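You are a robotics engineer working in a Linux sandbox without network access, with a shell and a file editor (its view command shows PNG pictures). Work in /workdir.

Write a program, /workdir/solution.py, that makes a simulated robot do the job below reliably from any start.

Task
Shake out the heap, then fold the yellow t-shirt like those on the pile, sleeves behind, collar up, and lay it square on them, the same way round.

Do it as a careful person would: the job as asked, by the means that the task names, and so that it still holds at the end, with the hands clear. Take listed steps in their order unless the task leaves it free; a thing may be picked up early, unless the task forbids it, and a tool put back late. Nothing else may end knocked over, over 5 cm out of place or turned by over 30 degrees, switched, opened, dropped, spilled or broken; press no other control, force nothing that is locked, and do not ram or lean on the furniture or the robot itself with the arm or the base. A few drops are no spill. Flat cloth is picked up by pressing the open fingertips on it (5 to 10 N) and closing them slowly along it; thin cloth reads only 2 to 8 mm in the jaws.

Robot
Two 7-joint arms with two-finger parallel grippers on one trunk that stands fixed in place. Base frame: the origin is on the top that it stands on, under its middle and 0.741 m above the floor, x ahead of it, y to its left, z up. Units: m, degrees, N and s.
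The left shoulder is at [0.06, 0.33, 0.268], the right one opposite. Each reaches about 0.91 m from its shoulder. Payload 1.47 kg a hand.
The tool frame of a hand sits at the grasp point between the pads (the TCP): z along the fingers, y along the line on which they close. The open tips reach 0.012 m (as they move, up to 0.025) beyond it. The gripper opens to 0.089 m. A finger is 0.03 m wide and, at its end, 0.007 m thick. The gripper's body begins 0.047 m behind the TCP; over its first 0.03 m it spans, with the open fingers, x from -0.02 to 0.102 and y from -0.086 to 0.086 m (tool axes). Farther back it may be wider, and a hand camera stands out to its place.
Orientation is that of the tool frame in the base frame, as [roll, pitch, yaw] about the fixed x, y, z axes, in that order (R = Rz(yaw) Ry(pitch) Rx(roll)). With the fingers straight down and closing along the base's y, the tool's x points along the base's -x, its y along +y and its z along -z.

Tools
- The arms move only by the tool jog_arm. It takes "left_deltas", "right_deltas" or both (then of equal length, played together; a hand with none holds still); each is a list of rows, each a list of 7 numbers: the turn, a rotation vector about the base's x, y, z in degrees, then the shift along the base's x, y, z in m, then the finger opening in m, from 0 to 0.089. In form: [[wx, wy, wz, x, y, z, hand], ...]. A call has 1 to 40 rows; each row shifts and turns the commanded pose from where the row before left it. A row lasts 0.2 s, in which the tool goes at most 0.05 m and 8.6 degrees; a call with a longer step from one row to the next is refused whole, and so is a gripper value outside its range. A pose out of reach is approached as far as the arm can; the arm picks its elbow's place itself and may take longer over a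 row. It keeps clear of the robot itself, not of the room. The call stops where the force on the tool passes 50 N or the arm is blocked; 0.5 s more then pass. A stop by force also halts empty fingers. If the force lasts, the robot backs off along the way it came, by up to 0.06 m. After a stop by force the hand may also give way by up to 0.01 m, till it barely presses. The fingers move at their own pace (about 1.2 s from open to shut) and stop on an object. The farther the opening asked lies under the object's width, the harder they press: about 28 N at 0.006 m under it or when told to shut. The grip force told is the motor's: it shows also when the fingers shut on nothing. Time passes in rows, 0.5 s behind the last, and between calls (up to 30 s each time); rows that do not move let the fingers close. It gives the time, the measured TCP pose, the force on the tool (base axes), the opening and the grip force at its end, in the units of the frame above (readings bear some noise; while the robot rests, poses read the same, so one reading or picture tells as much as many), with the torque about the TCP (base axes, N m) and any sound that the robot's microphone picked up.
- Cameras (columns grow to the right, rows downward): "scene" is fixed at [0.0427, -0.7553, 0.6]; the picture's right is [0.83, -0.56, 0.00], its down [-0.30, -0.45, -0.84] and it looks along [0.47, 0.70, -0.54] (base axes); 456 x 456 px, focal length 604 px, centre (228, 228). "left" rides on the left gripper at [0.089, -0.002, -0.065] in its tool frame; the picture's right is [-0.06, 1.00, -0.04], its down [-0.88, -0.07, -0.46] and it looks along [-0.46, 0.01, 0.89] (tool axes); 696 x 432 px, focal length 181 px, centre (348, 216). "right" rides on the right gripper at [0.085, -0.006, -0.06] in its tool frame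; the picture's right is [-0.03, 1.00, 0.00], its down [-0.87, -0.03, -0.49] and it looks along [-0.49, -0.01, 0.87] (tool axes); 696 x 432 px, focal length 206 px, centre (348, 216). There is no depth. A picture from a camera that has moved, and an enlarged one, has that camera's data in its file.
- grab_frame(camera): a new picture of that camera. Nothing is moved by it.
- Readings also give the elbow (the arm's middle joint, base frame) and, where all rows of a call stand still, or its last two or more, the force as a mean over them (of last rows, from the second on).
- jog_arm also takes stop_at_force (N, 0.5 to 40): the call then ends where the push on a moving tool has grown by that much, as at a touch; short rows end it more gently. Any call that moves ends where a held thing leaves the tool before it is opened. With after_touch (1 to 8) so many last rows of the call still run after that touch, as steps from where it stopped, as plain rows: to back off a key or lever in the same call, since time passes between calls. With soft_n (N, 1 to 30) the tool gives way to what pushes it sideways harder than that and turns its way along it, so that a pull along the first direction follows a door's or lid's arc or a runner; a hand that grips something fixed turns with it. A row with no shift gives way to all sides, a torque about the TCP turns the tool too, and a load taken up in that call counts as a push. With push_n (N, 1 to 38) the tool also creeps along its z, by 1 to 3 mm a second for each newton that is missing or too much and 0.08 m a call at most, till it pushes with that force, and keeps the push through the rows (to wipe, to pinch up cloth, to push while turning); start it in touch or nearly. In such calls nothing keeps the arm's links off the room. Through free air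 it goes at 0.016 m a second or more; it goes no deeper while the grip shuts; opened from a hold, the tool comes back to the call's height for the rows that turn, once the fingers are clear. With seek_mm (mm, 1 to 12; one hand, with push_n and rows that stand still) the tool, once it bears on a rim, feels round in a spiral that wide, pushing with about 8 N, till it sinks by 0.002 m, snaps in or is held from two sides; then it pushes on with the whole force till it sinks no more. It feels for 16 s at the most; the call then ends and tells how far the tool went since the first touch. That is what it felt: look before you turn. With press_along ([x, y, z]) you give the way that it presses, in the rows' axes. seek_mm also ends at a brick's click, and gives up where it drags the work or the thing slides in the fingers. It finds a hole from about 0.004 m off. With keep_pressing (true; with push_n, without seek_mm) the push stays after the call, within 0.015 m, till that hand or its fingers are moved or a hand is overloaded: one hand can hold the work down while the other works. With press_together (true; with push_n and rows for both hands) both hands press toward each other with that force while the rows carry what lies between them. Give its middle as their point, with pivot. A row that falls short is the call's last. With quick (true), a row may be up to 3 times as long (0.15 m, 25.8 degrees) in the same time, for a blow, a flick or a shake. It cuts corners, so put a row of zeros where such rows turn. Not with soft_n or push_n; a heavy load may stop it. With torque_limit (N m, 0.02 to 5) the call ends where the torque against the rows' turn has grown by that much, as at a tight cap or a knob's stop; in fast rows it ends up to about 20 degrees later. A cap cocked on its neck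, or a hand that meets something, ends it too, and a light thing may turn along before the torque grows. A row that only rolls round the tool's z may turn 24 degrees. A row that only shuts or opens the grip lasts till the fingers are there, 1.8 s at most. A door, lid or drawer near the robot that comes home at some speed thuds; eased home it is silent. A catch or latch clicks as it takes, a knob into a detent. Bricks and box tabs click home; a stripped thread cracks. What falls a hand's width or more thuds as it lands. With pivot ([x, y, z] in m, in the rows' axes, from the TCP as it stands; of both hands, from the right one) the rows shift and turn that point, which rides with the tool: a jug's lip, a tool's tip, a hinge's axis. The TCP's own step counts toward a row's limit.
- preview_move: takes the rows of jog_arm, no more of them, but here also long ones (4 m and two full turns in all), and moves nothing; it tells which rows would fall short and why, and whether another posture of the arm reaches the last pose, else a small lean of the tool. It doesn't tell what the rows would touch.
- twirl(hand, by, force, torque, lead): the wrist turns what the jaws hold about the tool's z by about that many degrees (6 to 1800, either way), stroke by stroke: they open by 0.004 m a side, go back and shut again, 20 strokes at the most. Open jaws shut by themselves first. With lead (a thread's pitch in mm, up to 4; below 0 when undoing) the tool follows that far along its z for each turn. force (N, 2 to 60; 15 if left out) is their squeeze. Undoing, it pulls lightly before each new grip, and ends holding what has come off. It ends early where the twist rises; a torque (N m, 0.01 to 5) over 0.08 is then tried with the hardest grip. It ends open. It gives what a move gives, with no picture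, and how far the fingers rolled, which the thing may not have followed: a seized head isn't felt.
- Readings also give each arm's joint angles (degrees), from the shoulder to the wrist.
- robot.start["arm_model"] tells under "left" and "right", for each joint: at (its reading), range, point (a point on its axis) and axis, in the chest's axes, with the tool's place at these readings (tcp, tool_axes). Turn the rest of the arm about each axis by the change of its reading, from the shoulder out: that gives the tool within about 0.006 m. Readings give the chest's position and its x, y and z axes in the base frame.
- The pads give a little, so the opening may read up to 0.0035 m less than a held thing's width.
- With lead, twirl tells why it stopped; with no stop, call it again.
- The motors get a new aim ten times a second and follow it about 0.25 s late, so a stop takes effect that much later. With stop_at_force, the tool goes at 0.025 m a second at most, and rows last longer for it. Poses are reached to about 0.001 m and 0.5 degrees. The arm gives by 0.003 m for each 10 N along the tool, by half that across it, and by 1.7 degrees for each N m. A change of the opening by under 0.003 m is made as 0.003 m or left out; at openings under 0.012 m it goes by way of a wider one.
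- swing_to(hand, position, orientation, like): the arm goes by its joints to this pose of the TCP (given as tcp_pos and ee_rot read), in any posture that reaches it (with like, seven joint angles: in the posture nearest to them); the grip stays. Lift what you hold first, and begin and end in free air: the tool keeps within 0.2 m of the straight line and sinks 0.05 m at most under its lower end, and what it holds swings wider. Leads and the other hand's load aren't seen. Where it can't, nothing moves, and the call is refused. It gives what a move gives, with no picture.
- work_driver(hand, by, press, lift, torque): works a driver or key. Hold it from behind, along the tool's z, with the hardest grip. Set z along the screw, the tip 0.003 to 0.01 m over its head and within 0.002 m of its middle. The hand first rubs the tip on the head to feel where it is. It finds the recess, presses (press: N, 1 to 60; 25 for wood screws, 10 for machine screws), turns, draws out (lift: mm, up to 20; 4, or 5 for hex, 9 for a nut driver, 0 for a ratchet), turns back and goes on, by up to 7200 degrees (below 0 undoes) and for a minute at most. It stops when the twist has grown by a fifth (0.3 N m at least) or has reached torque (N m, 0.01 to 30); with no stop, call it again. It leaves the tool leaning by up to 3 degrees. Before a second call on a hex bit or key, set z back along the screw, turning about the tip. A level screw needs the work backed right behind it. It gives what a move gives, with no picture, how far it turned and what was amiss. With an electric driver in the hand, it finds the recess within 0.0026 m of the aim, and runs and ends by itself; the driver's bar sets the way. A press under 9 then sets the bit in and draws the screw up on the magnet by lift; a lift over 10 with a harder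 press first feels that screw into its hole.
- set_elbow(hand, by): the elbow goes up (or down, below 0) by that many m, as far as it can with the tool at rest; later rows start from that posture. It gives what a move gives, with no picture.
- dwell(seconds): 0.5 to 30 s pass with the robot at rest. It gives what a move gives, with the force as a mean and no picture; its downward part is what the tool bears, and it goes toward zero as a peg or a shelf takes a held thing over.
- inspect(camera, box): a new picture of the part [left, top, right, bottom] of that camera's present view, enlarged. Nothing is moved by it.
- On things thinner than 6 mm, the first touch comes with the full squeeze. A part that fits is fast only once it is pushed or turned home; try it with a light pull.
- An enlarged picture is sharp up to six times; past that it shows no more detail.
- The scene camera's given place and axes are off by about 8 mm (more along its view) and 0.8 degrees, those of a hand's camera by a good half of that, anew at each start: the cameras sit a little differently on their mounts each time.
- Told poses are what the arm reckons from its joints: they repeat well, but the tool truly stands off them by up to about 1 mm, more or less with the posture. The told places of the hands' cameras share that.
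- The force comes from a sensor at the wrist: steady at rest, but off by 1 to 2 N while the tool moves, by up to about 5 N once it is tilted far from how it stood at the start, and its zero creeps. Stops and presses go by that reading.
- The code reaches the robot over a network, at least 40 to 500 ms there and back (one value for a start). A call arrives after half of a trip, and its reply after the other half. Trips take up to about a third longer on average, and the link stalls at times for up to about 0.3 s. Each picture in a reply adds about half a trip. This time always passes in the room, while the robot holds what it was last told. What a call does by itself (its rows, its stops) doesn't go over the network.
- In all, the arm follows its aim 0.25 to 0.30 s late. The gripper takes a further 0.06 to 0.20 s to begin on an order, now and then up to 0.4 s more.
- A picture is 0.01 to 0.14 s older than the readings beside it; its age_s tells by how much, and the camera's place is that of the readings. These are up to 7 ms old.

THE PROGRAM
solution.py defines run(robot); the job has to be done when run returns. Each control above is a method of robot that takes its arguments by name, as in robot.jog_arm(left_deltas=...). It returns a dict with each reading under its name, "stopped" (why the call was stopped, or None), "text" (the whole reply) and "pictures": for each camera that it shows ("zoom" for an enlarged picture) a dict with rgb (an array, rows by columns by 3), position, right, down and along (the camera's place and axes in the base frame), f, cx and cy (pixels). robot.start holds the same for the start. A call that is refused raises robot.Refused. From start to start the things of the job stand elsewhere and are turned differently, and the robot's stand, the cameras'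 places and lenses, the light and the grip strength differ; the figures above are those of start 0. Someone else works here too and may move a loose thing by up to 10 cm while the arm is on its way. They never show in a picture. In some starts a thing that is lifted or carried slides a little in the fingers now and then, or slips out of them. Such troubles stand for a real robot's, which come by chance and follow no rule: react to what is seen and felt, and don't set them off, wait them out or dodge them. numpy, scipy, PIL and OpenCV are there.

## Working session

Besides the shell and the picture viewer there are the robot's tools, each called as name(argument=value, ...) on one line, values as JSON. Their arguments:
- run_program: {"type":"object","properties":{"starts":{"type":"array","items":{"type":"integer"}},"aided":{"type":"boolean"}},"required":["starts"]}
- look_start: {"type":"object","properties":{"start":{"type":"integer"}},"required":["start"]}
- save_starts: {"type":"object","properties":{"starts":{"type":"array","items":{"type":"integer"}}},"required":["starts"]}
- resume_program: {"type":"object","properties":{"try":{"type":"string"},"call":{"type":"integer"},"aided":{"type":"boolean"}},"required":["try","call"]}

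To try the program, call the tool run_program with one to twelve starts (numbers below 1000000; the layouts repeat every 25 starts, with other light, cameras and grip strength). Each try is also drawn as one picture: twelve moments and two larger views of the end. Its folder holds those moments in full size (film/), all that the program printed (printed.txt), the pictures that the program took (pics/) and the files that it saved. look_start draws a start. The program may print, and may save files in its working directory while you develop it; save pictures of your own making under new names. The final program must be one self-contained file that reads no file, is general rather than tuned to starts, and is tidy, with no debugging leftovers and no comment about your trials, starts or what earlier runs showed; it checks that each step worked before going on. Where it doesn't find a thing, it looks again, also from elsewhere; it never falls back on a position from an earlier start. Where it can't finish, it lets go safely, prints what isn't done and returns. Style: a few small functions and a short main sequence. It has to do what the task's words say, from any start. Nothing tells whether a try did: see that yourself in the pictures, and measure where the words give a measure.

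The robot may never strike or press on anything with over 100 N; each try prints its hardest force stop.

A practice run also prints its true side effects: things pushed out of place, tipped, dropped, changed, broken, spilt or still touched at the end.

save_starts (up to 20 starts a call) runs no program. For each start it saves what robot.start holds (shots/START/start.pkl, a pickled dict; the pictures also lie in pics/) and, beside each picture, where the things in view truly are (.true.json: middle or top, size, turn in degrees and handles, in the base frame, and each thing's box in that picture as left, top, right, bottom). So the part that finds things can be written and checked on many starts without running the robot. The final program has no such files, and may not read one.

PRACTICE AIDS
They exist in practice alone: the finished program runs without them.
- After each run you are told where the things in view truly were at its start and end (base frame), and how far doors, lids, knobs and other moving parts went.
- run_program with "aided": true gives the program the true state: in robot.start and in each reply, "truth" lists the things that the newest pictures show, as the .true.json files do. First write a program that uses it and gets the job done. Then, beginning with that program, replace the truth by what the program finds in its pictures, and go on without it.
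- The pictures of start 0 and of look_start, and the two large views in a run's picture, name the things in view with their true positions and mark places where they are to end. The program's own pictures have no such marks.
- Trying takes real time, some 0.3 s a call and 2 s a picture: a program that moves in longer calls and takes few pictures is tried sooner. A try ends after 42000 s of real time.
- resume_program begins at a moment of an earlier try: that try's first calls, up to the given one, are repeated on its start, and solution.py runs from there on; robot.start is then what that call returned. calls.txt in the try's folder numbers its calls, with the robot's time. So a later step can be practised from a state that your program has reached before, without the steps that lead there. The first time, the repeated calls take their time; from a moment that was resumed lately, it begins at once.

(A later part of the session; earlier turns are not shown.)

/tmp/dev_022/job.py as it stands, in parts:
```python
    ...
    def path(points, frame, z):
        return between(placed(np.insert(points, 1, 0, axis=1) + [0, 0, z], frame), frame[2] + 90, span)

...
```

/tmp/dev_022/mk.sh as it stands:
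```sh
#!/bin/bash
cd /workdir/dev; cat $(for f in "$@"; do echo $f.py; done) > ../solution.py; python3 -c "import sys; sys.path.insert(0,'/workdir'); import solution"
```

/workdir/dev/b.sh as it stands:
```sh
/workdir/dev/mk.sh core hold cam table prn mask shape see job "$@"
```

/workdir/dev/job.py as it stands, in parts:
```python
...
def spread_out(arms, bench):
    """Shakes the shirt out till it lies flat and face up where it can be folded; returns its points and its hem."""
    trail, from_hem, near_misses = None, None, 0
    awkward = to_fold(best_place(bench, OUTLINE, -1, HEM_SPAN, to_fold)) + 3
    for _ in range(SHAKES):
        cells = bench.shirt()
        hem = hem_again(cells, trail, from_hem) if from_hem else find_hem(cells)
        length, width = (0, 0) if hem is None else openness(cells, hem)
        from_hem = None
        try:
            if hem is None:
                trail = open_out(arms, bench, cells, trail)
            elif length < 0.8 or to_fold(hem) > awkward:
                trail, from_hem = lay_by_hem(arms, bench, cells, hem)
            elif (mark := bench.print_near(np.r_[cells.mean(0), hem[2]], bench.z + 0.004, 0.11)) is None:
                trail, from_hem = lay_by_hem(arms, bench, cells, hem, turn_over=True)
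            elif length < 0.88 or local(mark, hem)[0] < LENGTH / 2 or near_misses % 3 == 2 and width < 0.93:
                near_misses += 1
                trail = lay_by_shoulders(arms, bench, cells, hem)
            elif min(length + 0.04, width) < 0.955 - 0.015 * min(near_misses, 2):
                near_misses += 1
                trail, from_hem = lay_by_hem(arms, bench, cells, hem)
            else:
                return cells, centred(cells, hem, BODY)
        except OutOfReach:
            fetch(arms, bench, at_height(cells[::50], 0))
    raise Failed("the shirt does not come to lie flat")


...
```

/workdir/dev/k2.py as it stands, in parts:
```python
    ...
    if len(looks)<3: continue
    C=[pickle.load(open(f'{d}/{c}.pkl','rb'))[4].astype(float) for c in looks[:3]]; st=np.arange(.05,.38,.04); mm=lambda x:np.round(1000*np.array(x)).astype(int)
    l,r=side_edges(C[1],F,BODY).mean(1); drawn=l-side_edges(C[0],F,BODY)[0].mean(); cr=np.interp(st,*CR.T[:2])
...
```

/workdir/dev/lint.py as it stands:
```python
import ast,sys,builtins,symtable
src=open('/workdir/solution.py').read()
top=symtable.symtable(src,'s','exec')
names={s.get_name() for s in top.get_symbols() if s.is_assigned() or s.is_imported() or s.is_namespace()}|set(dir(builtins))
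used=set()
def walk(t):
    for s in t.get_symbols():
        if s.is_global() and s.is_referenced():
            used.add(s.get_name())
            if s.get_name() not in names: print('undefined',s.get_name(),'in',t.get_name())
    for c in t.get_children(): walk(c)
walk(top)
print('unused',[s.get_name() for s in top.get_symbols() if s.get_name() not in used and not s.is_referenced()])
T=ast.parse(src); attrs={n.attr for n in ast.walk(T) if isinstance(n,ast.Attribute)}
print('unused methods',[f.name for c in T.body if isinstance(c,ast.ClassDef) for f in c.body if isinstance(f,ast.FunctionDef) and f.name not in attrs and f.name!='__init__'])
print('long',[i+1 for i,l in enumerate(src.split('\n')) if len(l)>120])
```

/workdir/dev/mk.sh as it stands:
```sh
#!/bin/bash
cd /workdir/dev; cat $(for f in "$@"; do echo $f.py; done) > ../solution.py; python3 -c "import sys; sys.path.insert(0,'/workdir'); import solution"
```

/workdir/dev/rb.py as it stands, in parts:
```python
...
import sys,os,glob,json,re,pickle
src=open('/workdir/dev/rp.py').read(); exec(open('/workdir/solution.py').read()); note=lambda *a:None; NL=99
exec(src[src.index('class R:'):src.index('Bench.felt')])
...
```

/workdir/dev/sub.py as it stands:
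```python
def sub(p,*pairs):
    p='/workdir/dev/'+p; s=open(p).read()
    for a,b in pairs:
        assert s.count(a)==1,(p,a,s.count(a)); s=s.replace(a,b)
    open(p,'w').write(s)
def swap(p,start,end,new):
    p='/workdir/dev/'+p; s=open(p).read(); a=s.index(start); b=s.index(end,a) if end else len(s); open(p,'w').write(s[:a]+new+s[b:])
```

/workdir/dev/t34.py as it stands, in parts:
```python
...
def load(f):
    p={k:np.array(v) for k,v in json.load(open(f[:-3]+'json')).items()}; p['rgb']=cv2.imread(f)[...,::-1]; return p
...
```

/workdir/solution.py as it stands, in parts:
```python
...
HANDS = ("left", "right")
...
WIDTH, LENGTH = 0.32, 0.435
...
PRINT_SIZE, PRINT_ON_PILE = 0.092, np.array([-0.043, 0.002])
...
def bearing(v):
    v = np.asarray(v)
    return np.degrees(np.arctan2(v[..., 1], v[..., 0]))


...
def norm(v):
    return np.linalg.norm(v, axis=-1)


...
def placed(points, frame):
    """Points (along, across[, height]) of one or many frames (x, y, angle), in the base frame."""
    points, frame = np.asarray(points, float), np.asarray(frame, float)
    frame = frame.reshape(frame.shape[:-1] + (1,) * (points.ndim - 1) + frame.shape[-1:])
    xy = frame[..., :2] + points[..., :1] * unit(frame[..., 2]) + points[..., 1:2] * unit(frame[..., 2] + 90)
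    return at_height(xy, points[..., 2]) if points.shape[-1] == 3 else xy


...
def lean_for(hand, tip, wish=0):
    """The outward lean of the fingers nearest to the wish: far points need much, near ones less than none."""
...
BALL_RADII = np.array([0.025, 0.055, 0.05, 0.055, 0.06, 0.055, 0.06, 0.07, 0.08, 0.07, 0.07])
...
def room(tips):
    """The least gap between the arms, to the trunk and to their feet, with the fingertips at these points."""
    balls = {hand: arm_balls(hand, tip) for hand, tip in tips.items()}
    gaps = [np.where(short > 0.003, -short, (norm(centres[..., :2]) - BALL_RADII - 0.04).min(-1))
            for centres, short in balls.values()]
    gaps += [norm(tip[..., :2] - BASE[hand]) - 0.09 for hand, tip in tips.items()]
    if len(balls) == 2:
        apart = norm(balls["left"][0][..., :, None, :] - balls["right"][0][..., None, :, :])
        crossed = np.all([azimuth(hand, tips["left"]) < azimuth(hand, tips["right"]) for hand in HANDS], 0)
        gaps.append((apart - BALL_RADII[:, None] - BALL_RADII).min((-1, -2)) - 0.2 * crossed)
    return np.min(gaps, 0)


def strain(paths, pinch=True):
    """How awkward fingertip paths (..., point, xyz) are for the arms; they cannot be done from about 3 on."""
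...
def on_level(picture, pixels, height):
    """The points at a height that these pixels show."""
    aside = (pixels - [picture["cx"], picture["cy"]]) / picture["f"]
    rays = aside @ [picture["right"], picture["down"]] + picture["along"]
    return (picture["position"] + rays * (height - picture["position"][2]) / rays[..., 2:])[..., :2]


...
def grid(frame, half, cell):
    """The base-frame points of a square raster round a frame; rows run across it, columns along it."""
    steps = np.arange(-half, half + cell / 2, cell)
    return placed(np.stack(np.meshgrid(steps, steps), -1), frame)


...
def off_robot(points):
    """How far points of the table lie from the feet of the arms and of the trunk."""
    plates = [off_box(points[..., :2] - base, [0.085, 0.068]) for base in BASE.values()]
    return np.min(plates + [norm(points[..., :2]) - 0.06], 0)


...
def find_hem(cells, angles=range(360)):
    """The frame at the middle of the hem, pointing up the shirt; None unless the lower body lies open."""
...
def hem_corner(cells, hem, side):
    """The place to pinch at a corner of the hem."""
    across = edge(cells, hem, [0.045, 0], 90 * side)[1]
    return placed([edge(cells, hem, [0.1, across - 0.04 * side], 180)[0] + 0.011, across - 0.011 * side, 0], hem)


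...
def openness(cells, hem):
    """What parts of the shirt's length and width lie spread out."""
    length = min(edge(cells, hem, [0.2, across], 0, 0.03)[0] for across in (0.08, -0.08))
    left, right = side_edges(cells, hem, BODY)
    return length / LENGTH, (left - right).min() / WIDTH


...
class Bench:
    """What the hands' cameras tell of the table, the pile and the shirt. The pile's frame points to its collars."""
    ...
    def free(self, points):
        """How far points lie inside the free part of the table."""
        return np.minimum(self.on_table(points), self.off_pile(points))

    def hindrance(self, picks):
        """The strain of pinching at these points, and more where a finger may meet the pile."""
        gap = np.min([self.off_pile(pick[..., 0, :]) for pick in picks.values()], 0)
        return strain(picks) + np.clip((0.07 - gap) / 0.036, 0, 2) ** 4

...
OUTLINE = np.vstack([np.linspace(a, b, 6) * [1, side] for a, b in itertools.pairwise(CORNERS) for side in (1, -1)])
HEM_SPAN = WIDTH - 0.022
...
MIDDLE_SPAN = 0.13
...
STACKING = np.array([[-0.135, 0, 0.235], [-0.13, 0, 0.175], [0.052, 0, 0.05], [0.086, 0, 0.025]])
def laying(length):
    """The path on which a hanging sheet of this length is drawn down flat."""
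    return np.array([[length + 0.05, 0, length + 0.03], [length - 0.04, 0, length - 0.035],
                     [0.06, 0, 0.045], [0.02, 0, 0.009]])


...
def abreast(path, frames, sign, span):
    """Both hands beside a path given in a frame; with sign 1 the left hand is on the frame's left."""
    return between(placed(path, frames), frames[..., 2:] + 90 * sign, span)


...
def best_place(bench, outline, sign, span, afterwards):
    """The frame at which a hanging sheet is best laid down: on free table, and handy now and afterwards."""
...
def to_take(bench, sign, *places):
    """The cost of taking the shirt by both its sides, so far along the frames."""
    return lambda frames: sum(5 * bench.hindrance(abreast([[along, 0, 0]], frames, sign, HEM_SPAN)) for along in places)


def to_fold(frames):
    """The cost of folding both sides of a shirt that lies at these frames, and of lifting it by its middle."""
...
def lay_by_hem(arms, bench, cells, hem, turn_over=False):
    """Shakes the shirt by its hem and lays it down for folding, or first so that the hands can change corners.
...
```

View /tmp/a.png

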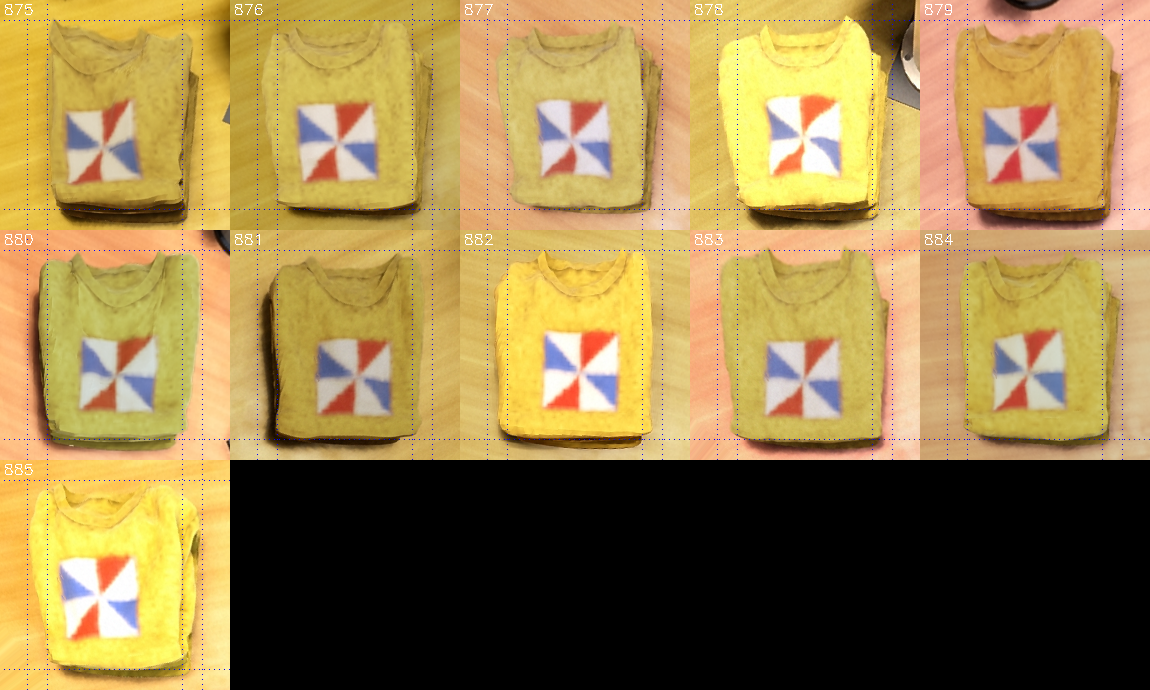

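```bash
cd /workdir && for s in $(seq 875 886); do d=runs/064_start$s; echo $s $(stat -c %y $d/solution.py | cut -c12-16) $(stat -c %y $(ls $d/pics/*.png | sed -n 4p) | cut -c12-16) $(stat -c %y $d/film.png | cut -c12-16); done | paste - - - -; for s in 880 882; do echo == $s; grep -E "^## (step|find_hem|FAILED|c[0-9])" runs/064_start$s/log.txt | cut -c4-130; done
```

```text
875 22:20 00:00 00:00	876 22:20 00:00 00:00	877 22:20 00:00 00:00	878 22:20 00:00 00:00
879 22:20 00:00 00:00	880 22:20 00:00 00:00	881 22:20 00:00 00:00	882 22:20 00:00 00:00
883 22:20 00:00 00:00	884 22:20 00:00 00:00	885 22:20 00:00 00:00	886 22:20 00:00 00:00
== 880
c00 0.029 0.402
c01 0.03 0.132
find_hem None
step open_out {}
c02 0.091 0.42
c03 0.089 0.33
find_hem [0.35, -0.074, 297.0] [[0.154, 0.155, 0.172], [-0.153, -0.156, -0.172]] [0.274, 0.27]
step lay_by_hem {}
c04 0.135 0.412
find_hem [0.598, -0.318, 134.0] [[0.16, 0.159, 0.16], [-0.16, -0.16, -0.159]] [0.398, 0.404]
step lay_by_hem {}
step fetch {}
c05 0.029 0.395
c06 0.03 0.137
find_hem None
step open_out {}
c07 0.093 0.411
c08 0.094 0.293
find_hem None
step open_out {}
c09 0.089 0.402
c10 0.09 0.319
find_hem [0.284, -0.279, 16.0] [[0.161, 0.152, 0.137], [-0.163, -0.146, -0.12]] [0.298, 0.377]
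step lay_by_hem {}
c11 0.092 0.392
c12 0.093 0.29
find_hem [0.333, -0.064, -74.0] [[0.174, 0.163, 0.148], [-0.171, -0.153, -0.138]] [0.272, 0.375]
step lay_by_hem {}
c13 0.101 0.381
find_hem [0.595, -0.322, 134.0] [[0.176, 0.167, 0.155], [-0.183, -0.155, -0.129]] [0.311, 0.393]
find_hem None
step open_out {}
c14 0.1 0.393
c15 0.1 0.326
find_hem [0.332, -0.103, 301.0] [[0.155, 0.152, 0.154], [-0.148, -0.153, -0.156]] [0.299, 0.295]
step lay_by_hem {}
c16 0.135 0.406
find_hem [0.593, -0.324, 133.0] [[0.158, 0.153, 0.159], [-0.155, -0.158, -0.156]] [0.41, 0.406]
step fold_side {}
c17 0.1 0.41
step fold_side {}
c18 0.071 0.415
step lay_on_pile {}
c19 0.042 0.187
== 882
c00 0.03 0.393
c01 0.03 0.131
find_hem None
step open_out {}
c02 0.084 0.407
c03 0.09 0.286
c04 0.089 0.3
find_hem [0.367, -0.132, 289.0] [[0.153, 0.154, 0.165], [-0.156, -0.157, -0.174]] [0.274, 0.269]
step lay_by_hem {}
c05 0.127 0.387
c06 0.133 0.302
find_hem [0.572, -0.421, 137.0] [[0.158, 0.157, 0.154], [-0.155, -0.159, -0.163]] [0.398, 0.421]
step lay_by_hem {}
step fetch {}
c07 0.032 0.383
c08 0.032 0.125
find_hem None
step open_out {}
step fetch {}
c09 0.031 0.389
c10 0.031 0.119
find_hem None
step open_out {}
c11 0.051 0.398
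c12 0.058 0.219
c13 0.058 0.261
find_hem None
step open_out {}
c14 0.087 0.404
c15 0.101 0.279
find_hem [0.581, -0.21, 214.0] [[0.148, 0.138, 0.125], [-0.144, -0.14, -0.134]] [0.41, 0.372]
step lay_by_hem {}
c16 0.124 0.429
c17 0.129 0.315
find_hem [0.561, -0.417, 136.0] [[0.155, 0.152, 0.149], [-0.15, -0.154, -0.156]] [0.413, 0.403]
step fold_side {}
c18 0.098 0.407
c19 0.098 0.305
step fold_side {}
c20 0.075 0.396
c21 0.075 0.282
step lay_on_pile {}
c22 0.041 0.174
```

View /workdir/runs/064_start886/film.png

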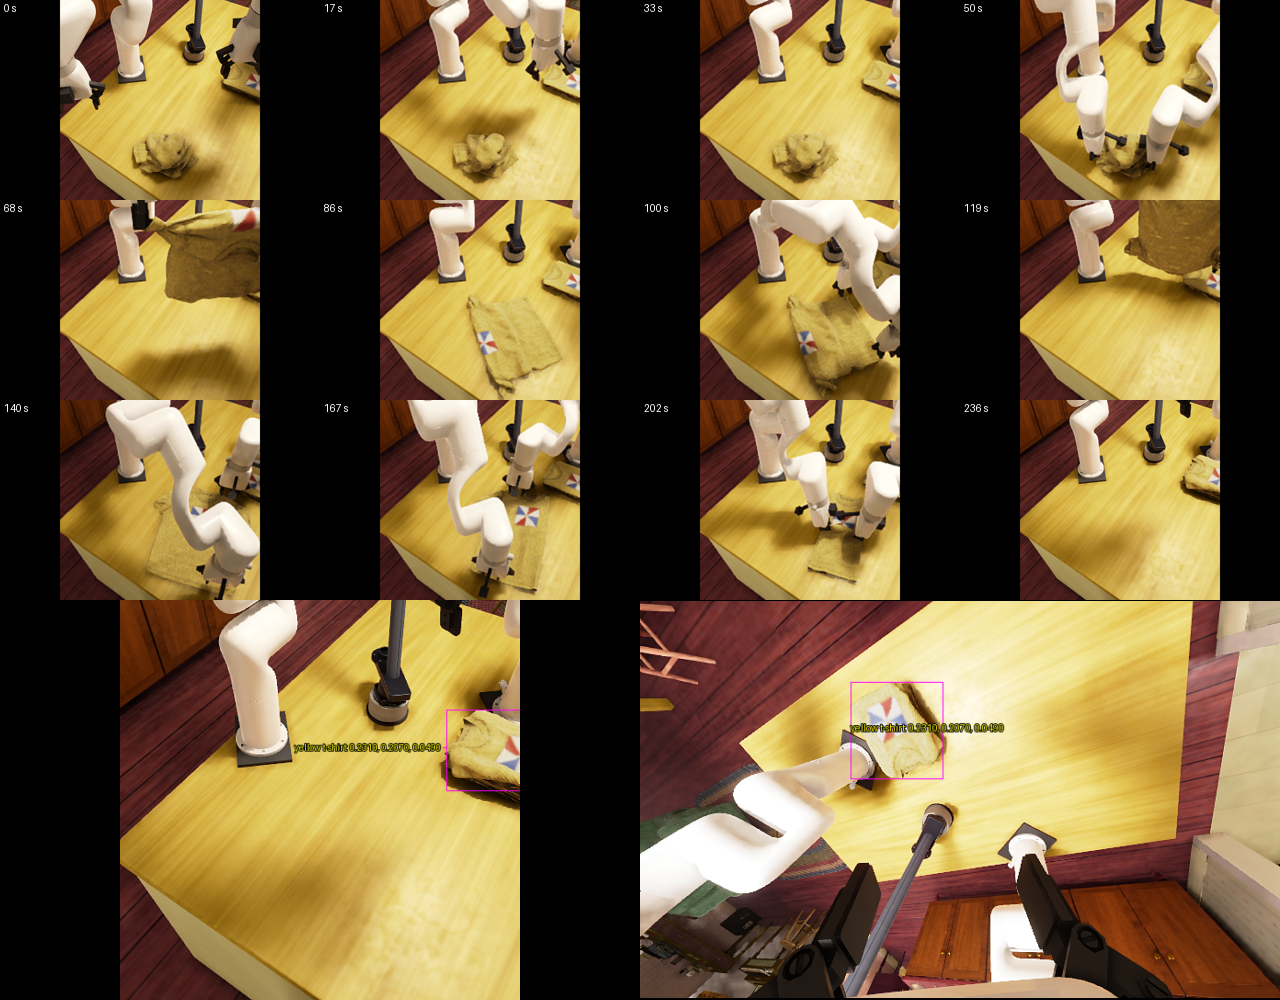

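```bash
cd /workdir && cat > /tmp/q.py <<'E'
import sys; sys.path.insert(0,'/workdir')
import os,pickle,glob,re; os.chdir('/tmp')
from solution import *
ims=[]
for r,c in (('064_start880','c04'),('064_start882','c06'),('064_start880','c16'),('064_start885',None)):
    d='/workdir/runs/'+r
    if c is None:
        L=open(d+'/log.txt').read(); c=re.findall(r'## (c\d\d)',L[:L.index('fold_side')])[-1]
    cells=pickle.load(open(f'{d}/{c}.pkl','rb'))[4].astype(float); hem=find_hem(cells)
    B=Bench.__new__(Bench); vars(B).update(pickle.load(open(d+'/d.pkl','rb'))['bench'])
    picks={hand: hem_corner(cells, hem, -side)[None] for hand, side in zip(HANDS, (1, -1))}
    print(r,c,hem.round(3),np.round(openness(cells,hem),3),B.hindrance(picks).round(2),[lean_for(h,p).round(1) for h,p in picks.items()],to_fold(hem))
    im=cv2.imread(f'{d}/v_{c}.png'); im=im[:,im.shape[1]//2:]; ims.append(cv2.resize(im,(340,340)))
cv2.imwrite('/tmp/a.png',np.hstack(ims))
# distribution of openness after the first hem lay
out=[]
for d in sorted(glob.glob('/workdir/runs/0[56]*')):
    if not os.path.exists(d+'/log.txt'): continue
    L=open(d+'/log.txt').read()
    m=re.search(r'step lay_by_hem.*?## find_hem (\[.*?\]) (\[\[.*?\]\]) (\[.*?\])',L,re.S)
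    if m: e=np.array(eval(m[2])); out.append((round(min(eval(m[3]))/LENGTH,3),round((e[0]-e[1]).min()/WIDTH,3),d[-3:]))
print([(a,float(b),c) for a,b,c in sorted(out)[:16]]); print([(a,float(b),c) for a,b,c in sorted(out,key=lambda x:x[1])[:12]],len(out))
E
python3 /tmp/q.py
```

```text
064_start880 c04 [  0.598  -0.318 134.   ] [0.911 0.996] 3.15 [array([33.4]), array([0.])] 2.159612927340093
064_start882 c06 [  0.572  -0.421 137.   ] [0.909 0.979] 14.69 [array([57.4]), array([0.])] 2.181739113889811
064_start880 c16 [  0.593  -0.324 133.   ] [0.929 0.973] 3.0 [array([32.6]), array([0.])] 2.2250750584678722
064_start885 c03 [  0.593  -0.331 143.   ] [0.944 0.987] 1.93 [array([26.2]), array([0.])] 2.0087433482735104
[(0.598, 0.975, '846'), (0.618, 0.956, '826'), (0.915, 0.978, '882'), (0.915, 0.994, '886'), (0.915, 0.997, '880'), (0.922, 0.978, '729'), (0.926, 0.981, '705'), (0.929, 1.003, '833'), (0.931, 0.966, '842'), (0.936, 0.972, '765'), (0.938, 0.969, '734'), (0.938, 0.981, '782'), (0.938, 0.988, '762'), (0.938, 0.991, '760'), (0.94, 0.972, '718'), (0.94, 0.972, '732')]
[(0.956, 0.944, '741'), (0.618, 0.956, '826'), (0.931, 0.966, '842'), (0.938, 0.969, '734'), (0.954, 0.969, '877'), (0.94, 0.972, '718'), (0.94, 0.972, '732'), (0.954, 0.972, '734'), (0.936, 0.972, '765'), (0.956, 0.972, '866'), (0.947, 0.972, '878'), (0.949, 0.975, '781')] 80
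```

View /tmp/a.png

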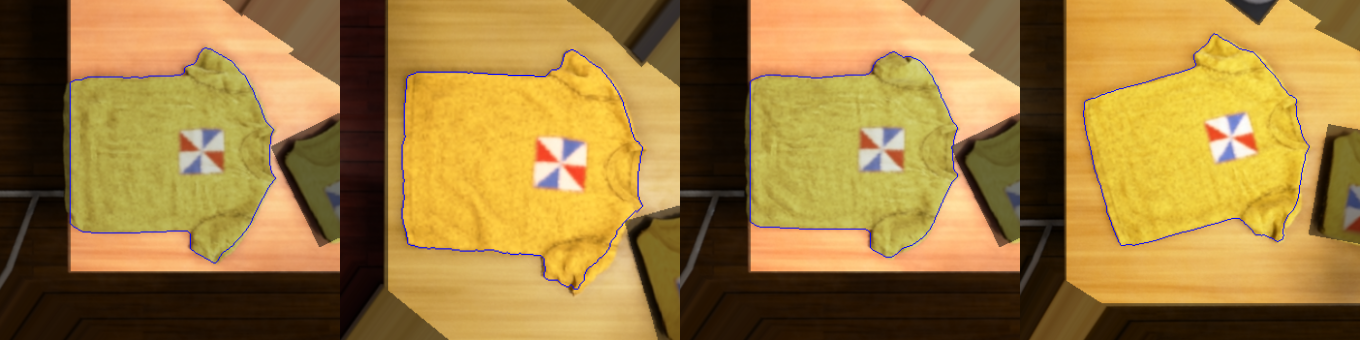

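```bash
cd /workdir && python3 - <<'E'
import sys; sys.path.insert(0,'/workdir/dev')
from sub import *
sub('job.py',("min(length + 0.04, width)","min(length + 0.06, width)"))
E
dev/b.sh; python3 dev/lint.py; python3 dev/smoke.py 058_start775 | tail -1; ls -d runs/*start*14 runs/*start*39 runs/*start*64 runs/*start*89 shots/14 2>/dev/null; cat shots/14/pics/*.true.json | tr -d ' \n' | cut -c1-1500; ls runs/060_start814/pics | head -20 | tr '\n' ' '; python3 - <<'E'
import cv2,glob,numpy as np
F=[f for f in sorted(glob.glob('/workdir/runs/060_start814/pics/*.png')) if 'zoom' not in f and 'scene' not in f]
print(F[:8])
cv2.imwrite('/tmp/a.png',np.vstack([np.hstack([cv2.imread(f) for f in F[i:i+2]]) for i in (0,2)]))
E
```

```text
unused ['run']
unused methods []
long []
smoke done [5]
runs/006_start14
runs/028_start14
runs/053_start14
runs/057_start14
runs/060_start814
shots/14
{"time_s":0.0,"things":[{"name":"yellowt-shirt","centre":[0.281,0.401,0.024],"corners":[[0.391,0.338,0.001],[0.386,0.428,-0.006],[0.163,0.435,-0.004],[0.17,0.378,-0.004]],"top_z":0.104,"own_corners":[[0.221,0.348,-0.006],[0.273,0.4,-0.006],[0.381,0.354,-0.007],[0.19,0.427,-0.007]],"lies_open":0.21,"neck":[0.361,0.435,-0.002],"box":[114,0,299,165]}]}{"time_s":0.0,"things":[{"name":"yellowt-shirt","centre":[0.281,0.401,0.024],"corners":[[0.391,0.338,0.001],[0.386,0.428,-0.006],[0.163,0.435,-0.004],[0.17,0.378,-0.004]],"top_z":0.104,"own_corners":[[0.221,0.348,-0.006],[0.273,0.4,-0.006],[0.381,0.354,-0.007],[0.19,0.427,-0.007]],"lies_open":0.21,"neck":[0.361,0.435,-0.002],"box":[490,0,691,175]}]}{"time_s":0.0,"things":[{"name":"yellowt-shirt","centre":[0.281,0.401,0.024],"corners":[[0.391,0.338,0.001],[0.386,0.428,-0.006],[0.163,0.435,-0.004],[0.17,0.378,-0.004]],"top_z":0.104,"own_corners":[[0.221,0.348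,-0.006],[0.273,0.4,-0.006],[0.381,0.354,-0.007],[0.19,0.427,-0.007]],"lies_open":0.21,"neck":[0.361,0.435,-0.002],"box":[236,287,359,410]}]}
000_left.json 000_left.png 000_right.json 000_right.png 000_scene.json 000_scene.png 002_left.json 002_left.png 003_right.json 003_right.png 004_zoom.json 004_zoom.png 005_zoom.json 005_zoom.png 006_zoom.json 006_zoom.png 008_zoom.json 008_zoom.png 010_left.json 010_left.png ['/workdir/runs/060_start814/pics/000_left.png', '/workdir/runs/060_start814/pics/000_right.png', '/workdir/runs/060_start814/pics/002_left.png', '/workdir/runs/060_start814/pics/003_right.png', '/workdir/runs/060_start814/pics/010_left.png', '/workdir/runs/060_start814/pics/011_right.png', '/workdir/runs/060_start814/pics/018_left.png', '/workdir/runs/060_start814/pics/019_right.png']
```

View /tmp/a.png

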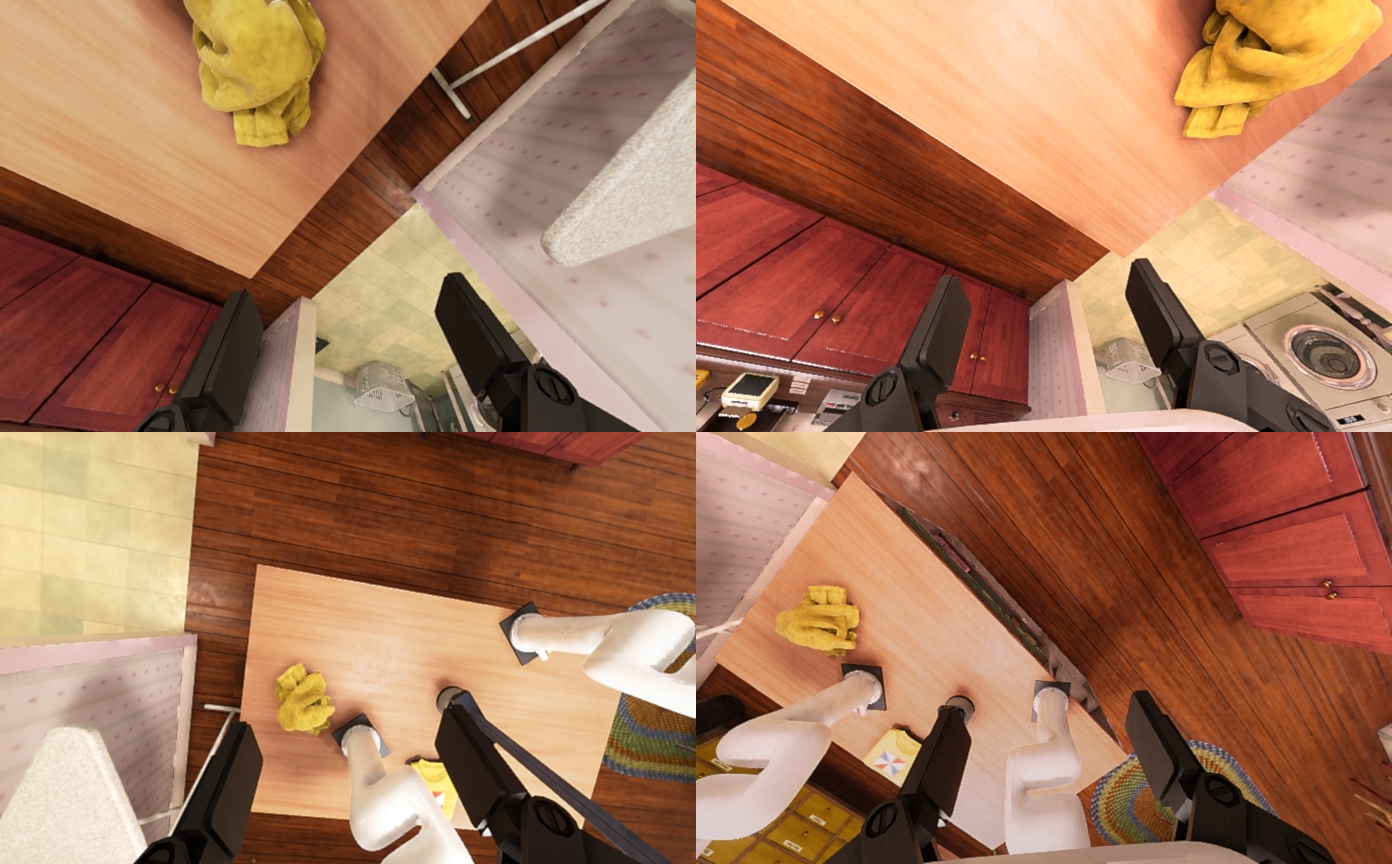

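```bash
cd /workdir && cat > /tmp/q.py <<'E'
import sys,json,os; os.chdir('/tmp')
src=open('/workdir/solution.py').read()
src=src.replace("norm(centres[..., :2]) - BALL_RADII - 0.04","norm(centres[..., :2] - [0.12,0]) - BALL_RADII - 0.04").replace("[norm(points[..., :2]) - 0.06]","[norm(points[..., :2]-[0.12,0]) - 0.06]")
exec(src)
f='/workdir/runs/060_start814/pics/'
def P(n):
    p={k:np.array(v) for k,v in json.load(open(f+n+'.json')).items()}; p['rgb']=cv2.imread(f+n+'.png')[...,::-1]; return p
a,b=P('002_left'),P('003_right')
A=on_level(a,np.array([[258.,133],[226,380],[597,380]]),-0.006); Bc=on_level(b,np.array([[156.,39],[299,418],[430,322],[190,332],[207,298]]),-0.006)
print(A.round(3),Bc.round(3)); pr=on_level(b,np.array([[190.,332],[208,300]]),.028); print(pr.round(3),bearing(pr[1]-pr[0]))
T=lambda p: np.array([.12,0])-p
c=(Bc[0]+Bc[1])/2; ang=bearing(Bc[2]-Bc[0])
B=Bench.__new__(Bench); B.table=np.r_[T(c),ang]; B.half=np.array([.64,.40]); B.z=0;B.pile_z=.034
m=np.r_[T(pr[0]),bearing(pr[1]-pr[0])+180]; B.pile=np.r_[placed(-PRINT_ON_PILE,m),m[2]]
points = grid([0.4, 0, 0], 0.4, 0.01).reshape(-1, 2); B.middle = points[(B.free(points) - 0.3 * norm(points - [0.4, 0])).argmax()]
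print('pile',B.pile,'middle',B.middle,B.free(B.middle))
fr=best_place(B,OUTLINE,-1,HEM_SPAN,to_fold); print(fr,to_fold(fr),strain(abreast(laying(LENGTH),fr,-1,HEM_SPAN),pinch=False),B.free(placed(OUTLINE,fr)).min())
o=np.vstack([np.clip(OUTLINE,[0,-.17],[.3,.17]),[[0,.22],[0,-.22]]]); f2=best_place(B,o,-1,.42,to_take(B,1,.275)); print(f2,to_take(B,1,.275)(f2),strain(abreast(laying(.3),f2,-1,.42),pinch=False),B.free(placed(o,f2)).min())
print('stack',room(abreast(STACKING+[0,0,.034],B.pile+[0,0,180],1,MIDDLE_SPAN)))
g=grid([.2,0,0],.8,.004); im=np.dstack([(B.free(g)>0)*200]*3).astype(np.uint8)
for oo,ff,col in ((OUTLINE,fr,(0,0,255)),(o,f2,(255,0,0))):
    for p in placed(oo,ff): cv2.circle(im,(int((p[0]+.6)/.004),int((p[1]+.8)/.004)),1,col,-1)
cv2.imwrite('/tmp/a.png',im[::-1])
E
python3 /tmp/q.py
```

```text
[[ 0.692  0.273]
 [ 0.105  0.827]
 [-0.731 -0.266]] [[ 0.708  0.285]
 [-0.735 -0.155]
 [-0.14  -0.655]
 [-0.273  0.295]
 [-0.106  0.216]]
[[-0.236  0.267]
 [-0.086  0.189]] -27.505383705950585
pile [  0.31835035  -0.24557666 152.49461629] middle [0.45 0.12] 0.2888214991605363
[   0.70755435    0.23240561 -142.5       ] 2.153246720336223 0.7974315494913762 0.005363428215346855
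[  0.49   0.28 -90.  ] 0.08173018161731883 2.3593749263075043 -0.0026348072599823302
stack [-0.03615253 -0.03442005  0.01228767  0.02      ]
```

View /tmp/a.png

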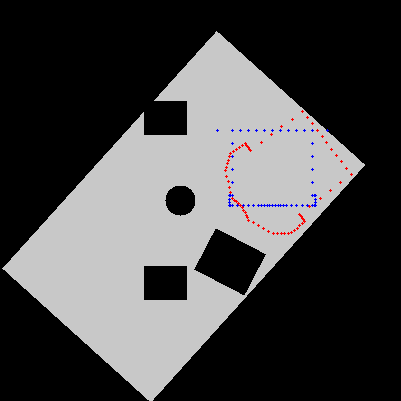

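```bash
cd /workdir; dev/b.sh; diff solution.py dev/clean_064.py; python3 dev/lint.py; grep -n "print(\|open(\|truth" solution.py | grep -v "_print(\|def "
```

```text
1001c1001
<             elif min(length + 0.06, width) < 0.955 - 0.015 * min(near_misses, 2):
---
>             elif min(length + 0.04, width) < 0.955 - 0.015 * min(near_misses, 2):
unused ['run']
unused methods []
long []
1117:    print("The shirt is not folded and on the pile:", trouble)
```

run_program(starts=[887,888,889,890,891,892,893,894,895,896,897,898])

```text
start 887: the program ran to its end; ended at 1019 s after 507 calls; force stops 0; side effects: none; picture: runs/065_start887/film.png
truly, at the start (base frame, m): yellow t-shirt middle [0.508, -0.228, 0.025], its own corners (two of the hem, then the upper outer ends) [[0.436, -0.196, -0.005], [0.504, -0.222, -0.005], [0.507, -0.338, -0.006], [0.495, -0.134, -0.006]], the middle of its top edge [0.572, -0.286, -0.001], 21% lying open; folded t-shirt middle [0.258, 0.159, 0.025], turned 150.0 degrees; folded t-shirt middle [0.255, 0.159, 0.003], turned 147.0 degrees
truly, at the end (base frame, m): yellow t-shirt middle [0.262, 0.167, 0.048], its own corners (two of the hem, then the upper outer ends) [[0.266, 0.048, 0.044], [0.194, 0.12, 0.055], [0.206, 0.121, 0.062], [0.208, 0.152, 0.054]], the middle of its top edge [0.226, 0.057, 0.037], 29% lying open

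start 888: the program ran to its end; ended at 270 s after 150 calls; force stops 0; side effects: none; picture: runs/065_start888/film.png
truly, at the start (base frame, m): yellow t-shirt middle [0.421, -0.149, 0.027], its own corners (two of the hem, then the upper outer ends) [[0.354, -0.107, -0.003], [0.418, -0.142, -0.003], [0.404, -0.258, -0.004], [0.421, -0.055, -0.004]], the middle of its top edge [0.476, -0.216, 0.0], 21% lying open; folded t-shirt middle [0.256, 0.253, 0.026], turned 136.0 degrees; folded t-shirt middle [0.252, 0.255, 0.005], turned 133.0 degrees
truly, at the end (base frame, m): yellow t-shirt middle [0.262, 0.258, 0.051], its own corners (two of the hem, then the upper outer ends) [[0.233, 0.179, 0.04], [0.165, 0.231, 0.049], [0.226, 0.219, 0.047], [0.216, 0.196, 0.041]], the middle of its top edge [0.175, 0.184, 0.038], 28% lying open

start 889: the program ran to its end; ended at 123 s after 110 calls; force stops 0; side effects: none; picture: runs/065_start889/film.png
truly, at the start (base frame, m): yellow t-shirt middle [0.281, 0.401, 0.024], its own corners (two of the hem, then the upper outer ends) [[0.221, 0.348, -0.006], [0.273, 0.4, -0.006], [0.381, 0.354, -0.007], [0.19, 0.427, -0.007]], the middle of its top edge [0.361, 0.435, -0.002], 21% lying open
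truly, at the end (base frame, m): yellow t-shirt middle [0.281, 0.401, 0.024], its own corners (two of the hem, then the upper outer ends) [[0.221, 0.348, -0.006], [0.273, 0.4, -0.006], [0.381, 0.354, -0.007], [0.19, 0.427, -0.007]], the middle of its top edge [0.361, 0.435, -0.002], 21% lying open
The shirt is not folded and on the pile: the pile is not to be seen

start 890: the program ran to its end; ended at 222 s after 149 calls; force stops 0; side effects: none; picture: runs/065_start890/film.png
truly, at the start (base frame, m): yellow t-shirt middle [0.613, -0.244, 0.029], its own corners (two of the hem, then the upper outer ends) [[0.572, -0.177, -0.001], [0.613, -0.237, -0.001], [0.548, -0.334, -0.002], [0.655, -0.16, -0.002]], the middle of its top edge [0.632, -0.329, 0.002], 21% lying open; folded t-shirt middle [0.288, 0.174, 0.028], turned 113.0 degrees; folded t-shirt middle [0.291, 0.181, 0.007], turned 111.0 degrees
truly, at the end (base frame, m): yellow t-shirt middle [0.298, 0.179, 0.053], its own corners (two of the hem, then the upper outer ends) [[0.228, 0.101, 0.047], [0.202, 0.189, 0.048], [0.264, 0.129, 0.053], [0.232, 0.196, 0.07]], the middle of its top edge [0.202, 0.133, 0.04], 27% lying open

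start 891: the program ran to its end; ended at 236 s after 151 calls; force stops 0; side effects: none; picture: runs/065_start891/film.png
truly, at the start (base frame, m): yellow t-shirt middle [0.344, -0.306, 0.03], its own corners (two of the hem, then the upper outer ends) [[0.276, -0.265, 0.0], [0.341, -0.299, 0.0], [0.329, -0.415, -0.001], [0.342, -0.212, -0.001]], the middle of its top edge [0.401, -0.372, 0.004], 21% lying open
truly, at the end (base frame, m): yellow t-shirt middle [0.171, 0.185, 0.057], its own corners (two of the hem, then the upper outer ends) [[0.165, 0.077, 0.042], [0.115, 0.137, 0.054], [0.155, 0.146, 0.053], [0.094, 0.184, 0.067]], the middle of its top edge [0.11, 0.087, 0.042], 27% lying open

start 892: the program ran to its end; ended at 284 s after 156 calls; force stops 0; side effects: none; picture: runs/065_start892/film.png
truly, at the start (base frame, m): yellow t-shirt middle [0.503, -0.272, 0.022], its own corners (two of the hem, then the upper outer ends) [[0.428, -0.247, -0.008], [0.498, -0.266, -0.008], [0.513, -0.382, -0.009], [0.481, -0.181, -0.009]], the middle of its top edge [0.573, -0.324, -0.005], 20% lying open; folded t-shirt middle [0.314, 0.13, 0.021], turned 130.0 degrees; folded t-shirt middle [0.306, 0.141, 0.0], turned 128.0 degrees
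truly, at the end (base frame, m): yellow t-shirt middle [0.321, 0.139, 0.048], its own corners (two of the hem, then the upper outer ends) [[0.293, 0.08, 0.045], [0.232, 0.104, 0.042], [0.309, 0.102, 0.057], [0.256, 0.126, 0.051]], the middle of its top edge [0.23, 0.076, 0.033], 26% lying open

start 893: the program ran to its end; ended at 212 s after 151 calls; force stops 0; side effects: none; picture: runs/065_start893/film.png
truly, at the start (base frame, m): yellow t-shirt middle [0.437, -0.33, 0.027], its own corners (two of the hem, then the upper outer ends) [[0.366, -0.296, -0.004], [0.433, -0.323, -0.004], [0.434, -0.44, -0.004], [0.426, -0.236, -0.004]], the middle of its top edge [0.5, -0.39, 0.0], 20% lying open; folded t-shirt middle [0.226, 0.092, 0.026], turned 133.0 degrees; folded t-shirt middle [0.221, 0.099, 0.005], turned 130.0 degrees
truly, at the end (base frame, m): yellow t-shirt middle [0.23, 0.098, 0.052], its own corners (two of the hem, then the upper outer ends) [[0.198, -0.006, 0.047], [0.154, 0.054, 0.044], [0.215, 0.051, 0.042], [0.163, 0.087, 0.059]], the middle of its top edge [0.142, 0.027, 0.038], 26% lying open

start 894: the program ran to its end; ended at 700 s after 431 calls; force stops 0; side effects: none; picture: runs/065_start894/film.png
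truly, at the start (base frame, m): yellow t-shirt middle [0.529, -0.239, 0.028], its own corners (two of the hem, then the upper outer ends) [[0.495, -0.167, -0.003], [0.53, -0.231, -0.003], [0.455, -0.321, -0.003], [0.58, -0.16, -0.003]], the middle of its top edge [0.539, -0.325, 0.001], 21% lying open; folded t-shirt middle [0.305, 0.181, 0.027], turned 126.0 degrees; folded t-shirt middle [0.297, 0.194, 0.006], turned 123.0 degrees
truly, at the end (base frame, m): yellow t-shirt middle [0.31, 0.2, 0.055], its own corners (two of the hem, then the upper outer ends) [[0.261, 0.124, 0.046], [0.213, 0.183, 0.049], [0.294, 0.148, 0.043], [0.266, 0.16, 0.06]], the middle of its top edge [0.215, 0.139, 0.039], 28% lying open

start 895: the program ran to its end; ended at 241 s after 151 calls; force stops 0; side effects: none; picture: runs/065_start895/film.png
truly, at the start (base frame, m): yellow t-shirt middle [0.368, -0.19, 0.027], its own corners (two of the hem, then the upper outer ends) [[0.379, -0.112, -0.004], [0.373, -0.184, -0.004], [0.262, -0.22, -0.004], [0.454, -0.151, -0.004]], the middle of its top edge [0.33, -0.268, 0.0], 20% lying open; folded t-shirt middle [0.483, 0.164, 0.026], turned 85.0 degrees; folded t-shirt middle [0.485, 0.178, 0.005], turned 82.0 degrees
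truly, at the end (base frame, m): yellow t-shirt middle [0.493, 0.166, 0.053], its own corners (two of the hem, then the upper outer ends) [[0.385, 0.116, 0.043], [0.406, 0.184, 0.049], [0.438, 0.139, 0.059], [0.477, 0.217, 0.054]], the middle of its top edge [0.384, 0.162, 0.038], 25% lying open

start 896: the program ran to its end; ended at 234 s after 147 calls; force stops 0; side effects: none; picture: runs/065_start896/film.png
truly, at the start (base frame, m): yellow t-shirt middle [0.497, -0.346, 0.03], its own corners (two of the hem, then the upper outer ends) [[0.434, -0.298, -0.001], [0.495, -0.339, -0.001], [0.471, -0.453, -0.001], [0.506, -0.252, -0.001]], the middle of its top edge [0.546, -0.418, 0.003], 20% lying open; folded t-shirt middle [0.258, 0.081, 0.029], turned 140.0 degrees; folded t-shirt middle [0.253, 0.087, 0.008], turned 137.0 degrees
truly, at the end (base frame, m): yellow t-shirt middle [0.266, 0.09, 0.056], its own corners (two of the hem, then the upper outer ends) [[0.247, 0.015, 0.052], [0.179, 0.044, 0.049], [0.277, 0.045, 0.066], [0.195, 0.096, 0.063]], the middle of its top edge [0.196, 0.006, 0.041], 26% lying open

start 897: the program ran to its end; ended at 216 s after 145 calls; force stops 0; side effects: none; picture: runs/065_start897/film.png
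truly, at the start (base frame, m): yellow t-shirt middle [0.288, -0.361, 0.03], its own corners (two of the hem, then the upper outer ends) [[0.289, -0.281, 0.0], [0.292, -0.354, 0.0], [0.186, -0.403, -0.001], [0.369, -0.311, -0.001]], the middle of its top edge [0.26, -0.443, 0.003], 21% lying open; folded t-shirt middle [0.504, 0.136, 0.029], turned 63.0 degrees; folded t-shirt middle [0.51, 0.138, 0.008], turned 60.0 degrees
truly, at the end (base frame, m): yellow t-shirt middle [0.515, 0.131, 0.055], its own corners (two of the hem, then the upper outer ends) [[0.413, 0.14, 0.049], [0.441, 0.196, 0.051], [0.461, 0.127, 0.051], [0.492, 0.19, 0.057]], the middle of its top edge [0.418, 0.178, 0.044], 27% lying open

start 898: the program ran to its end; ended at 260 s after 161 calls; force stops 0; side effects: none; picture: runs/065_start898/film.png
truly, at the start (base frame, m): yellow t-shirt middle [0.58, -0.266, 0.026], its own corners (two of the hem, then the upper outer ends) [[0.521, -0.213, -0.004], [0.578, -0.258, -0.004], [0.546, -0.371, -0.005], [0.595, -0.173, -0.005]], the middle of its top edge [0.624, -0.341, -0.001], 20% lying open; folded t-shirt middle [0.337, 0.098, 0.025], turned 140.0 degrees; folded t-shirt middle [0.331, 0.1, 0.004], turned 137.0 degrees
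truly, at the end (base frame, m): yellow t-shirt middle [0.344, 0.102, 0.051], its own corners (two of the hem, then the upper outer ends) [[0.329, 0.013, 0.042], [0.247, 0.068, 0.04], [0.332, 0.046, 0.046], [0.296, 0.062, 0.055]], the middle of its top edge [0.255, 0.026, 0.038], 27% lying open
```

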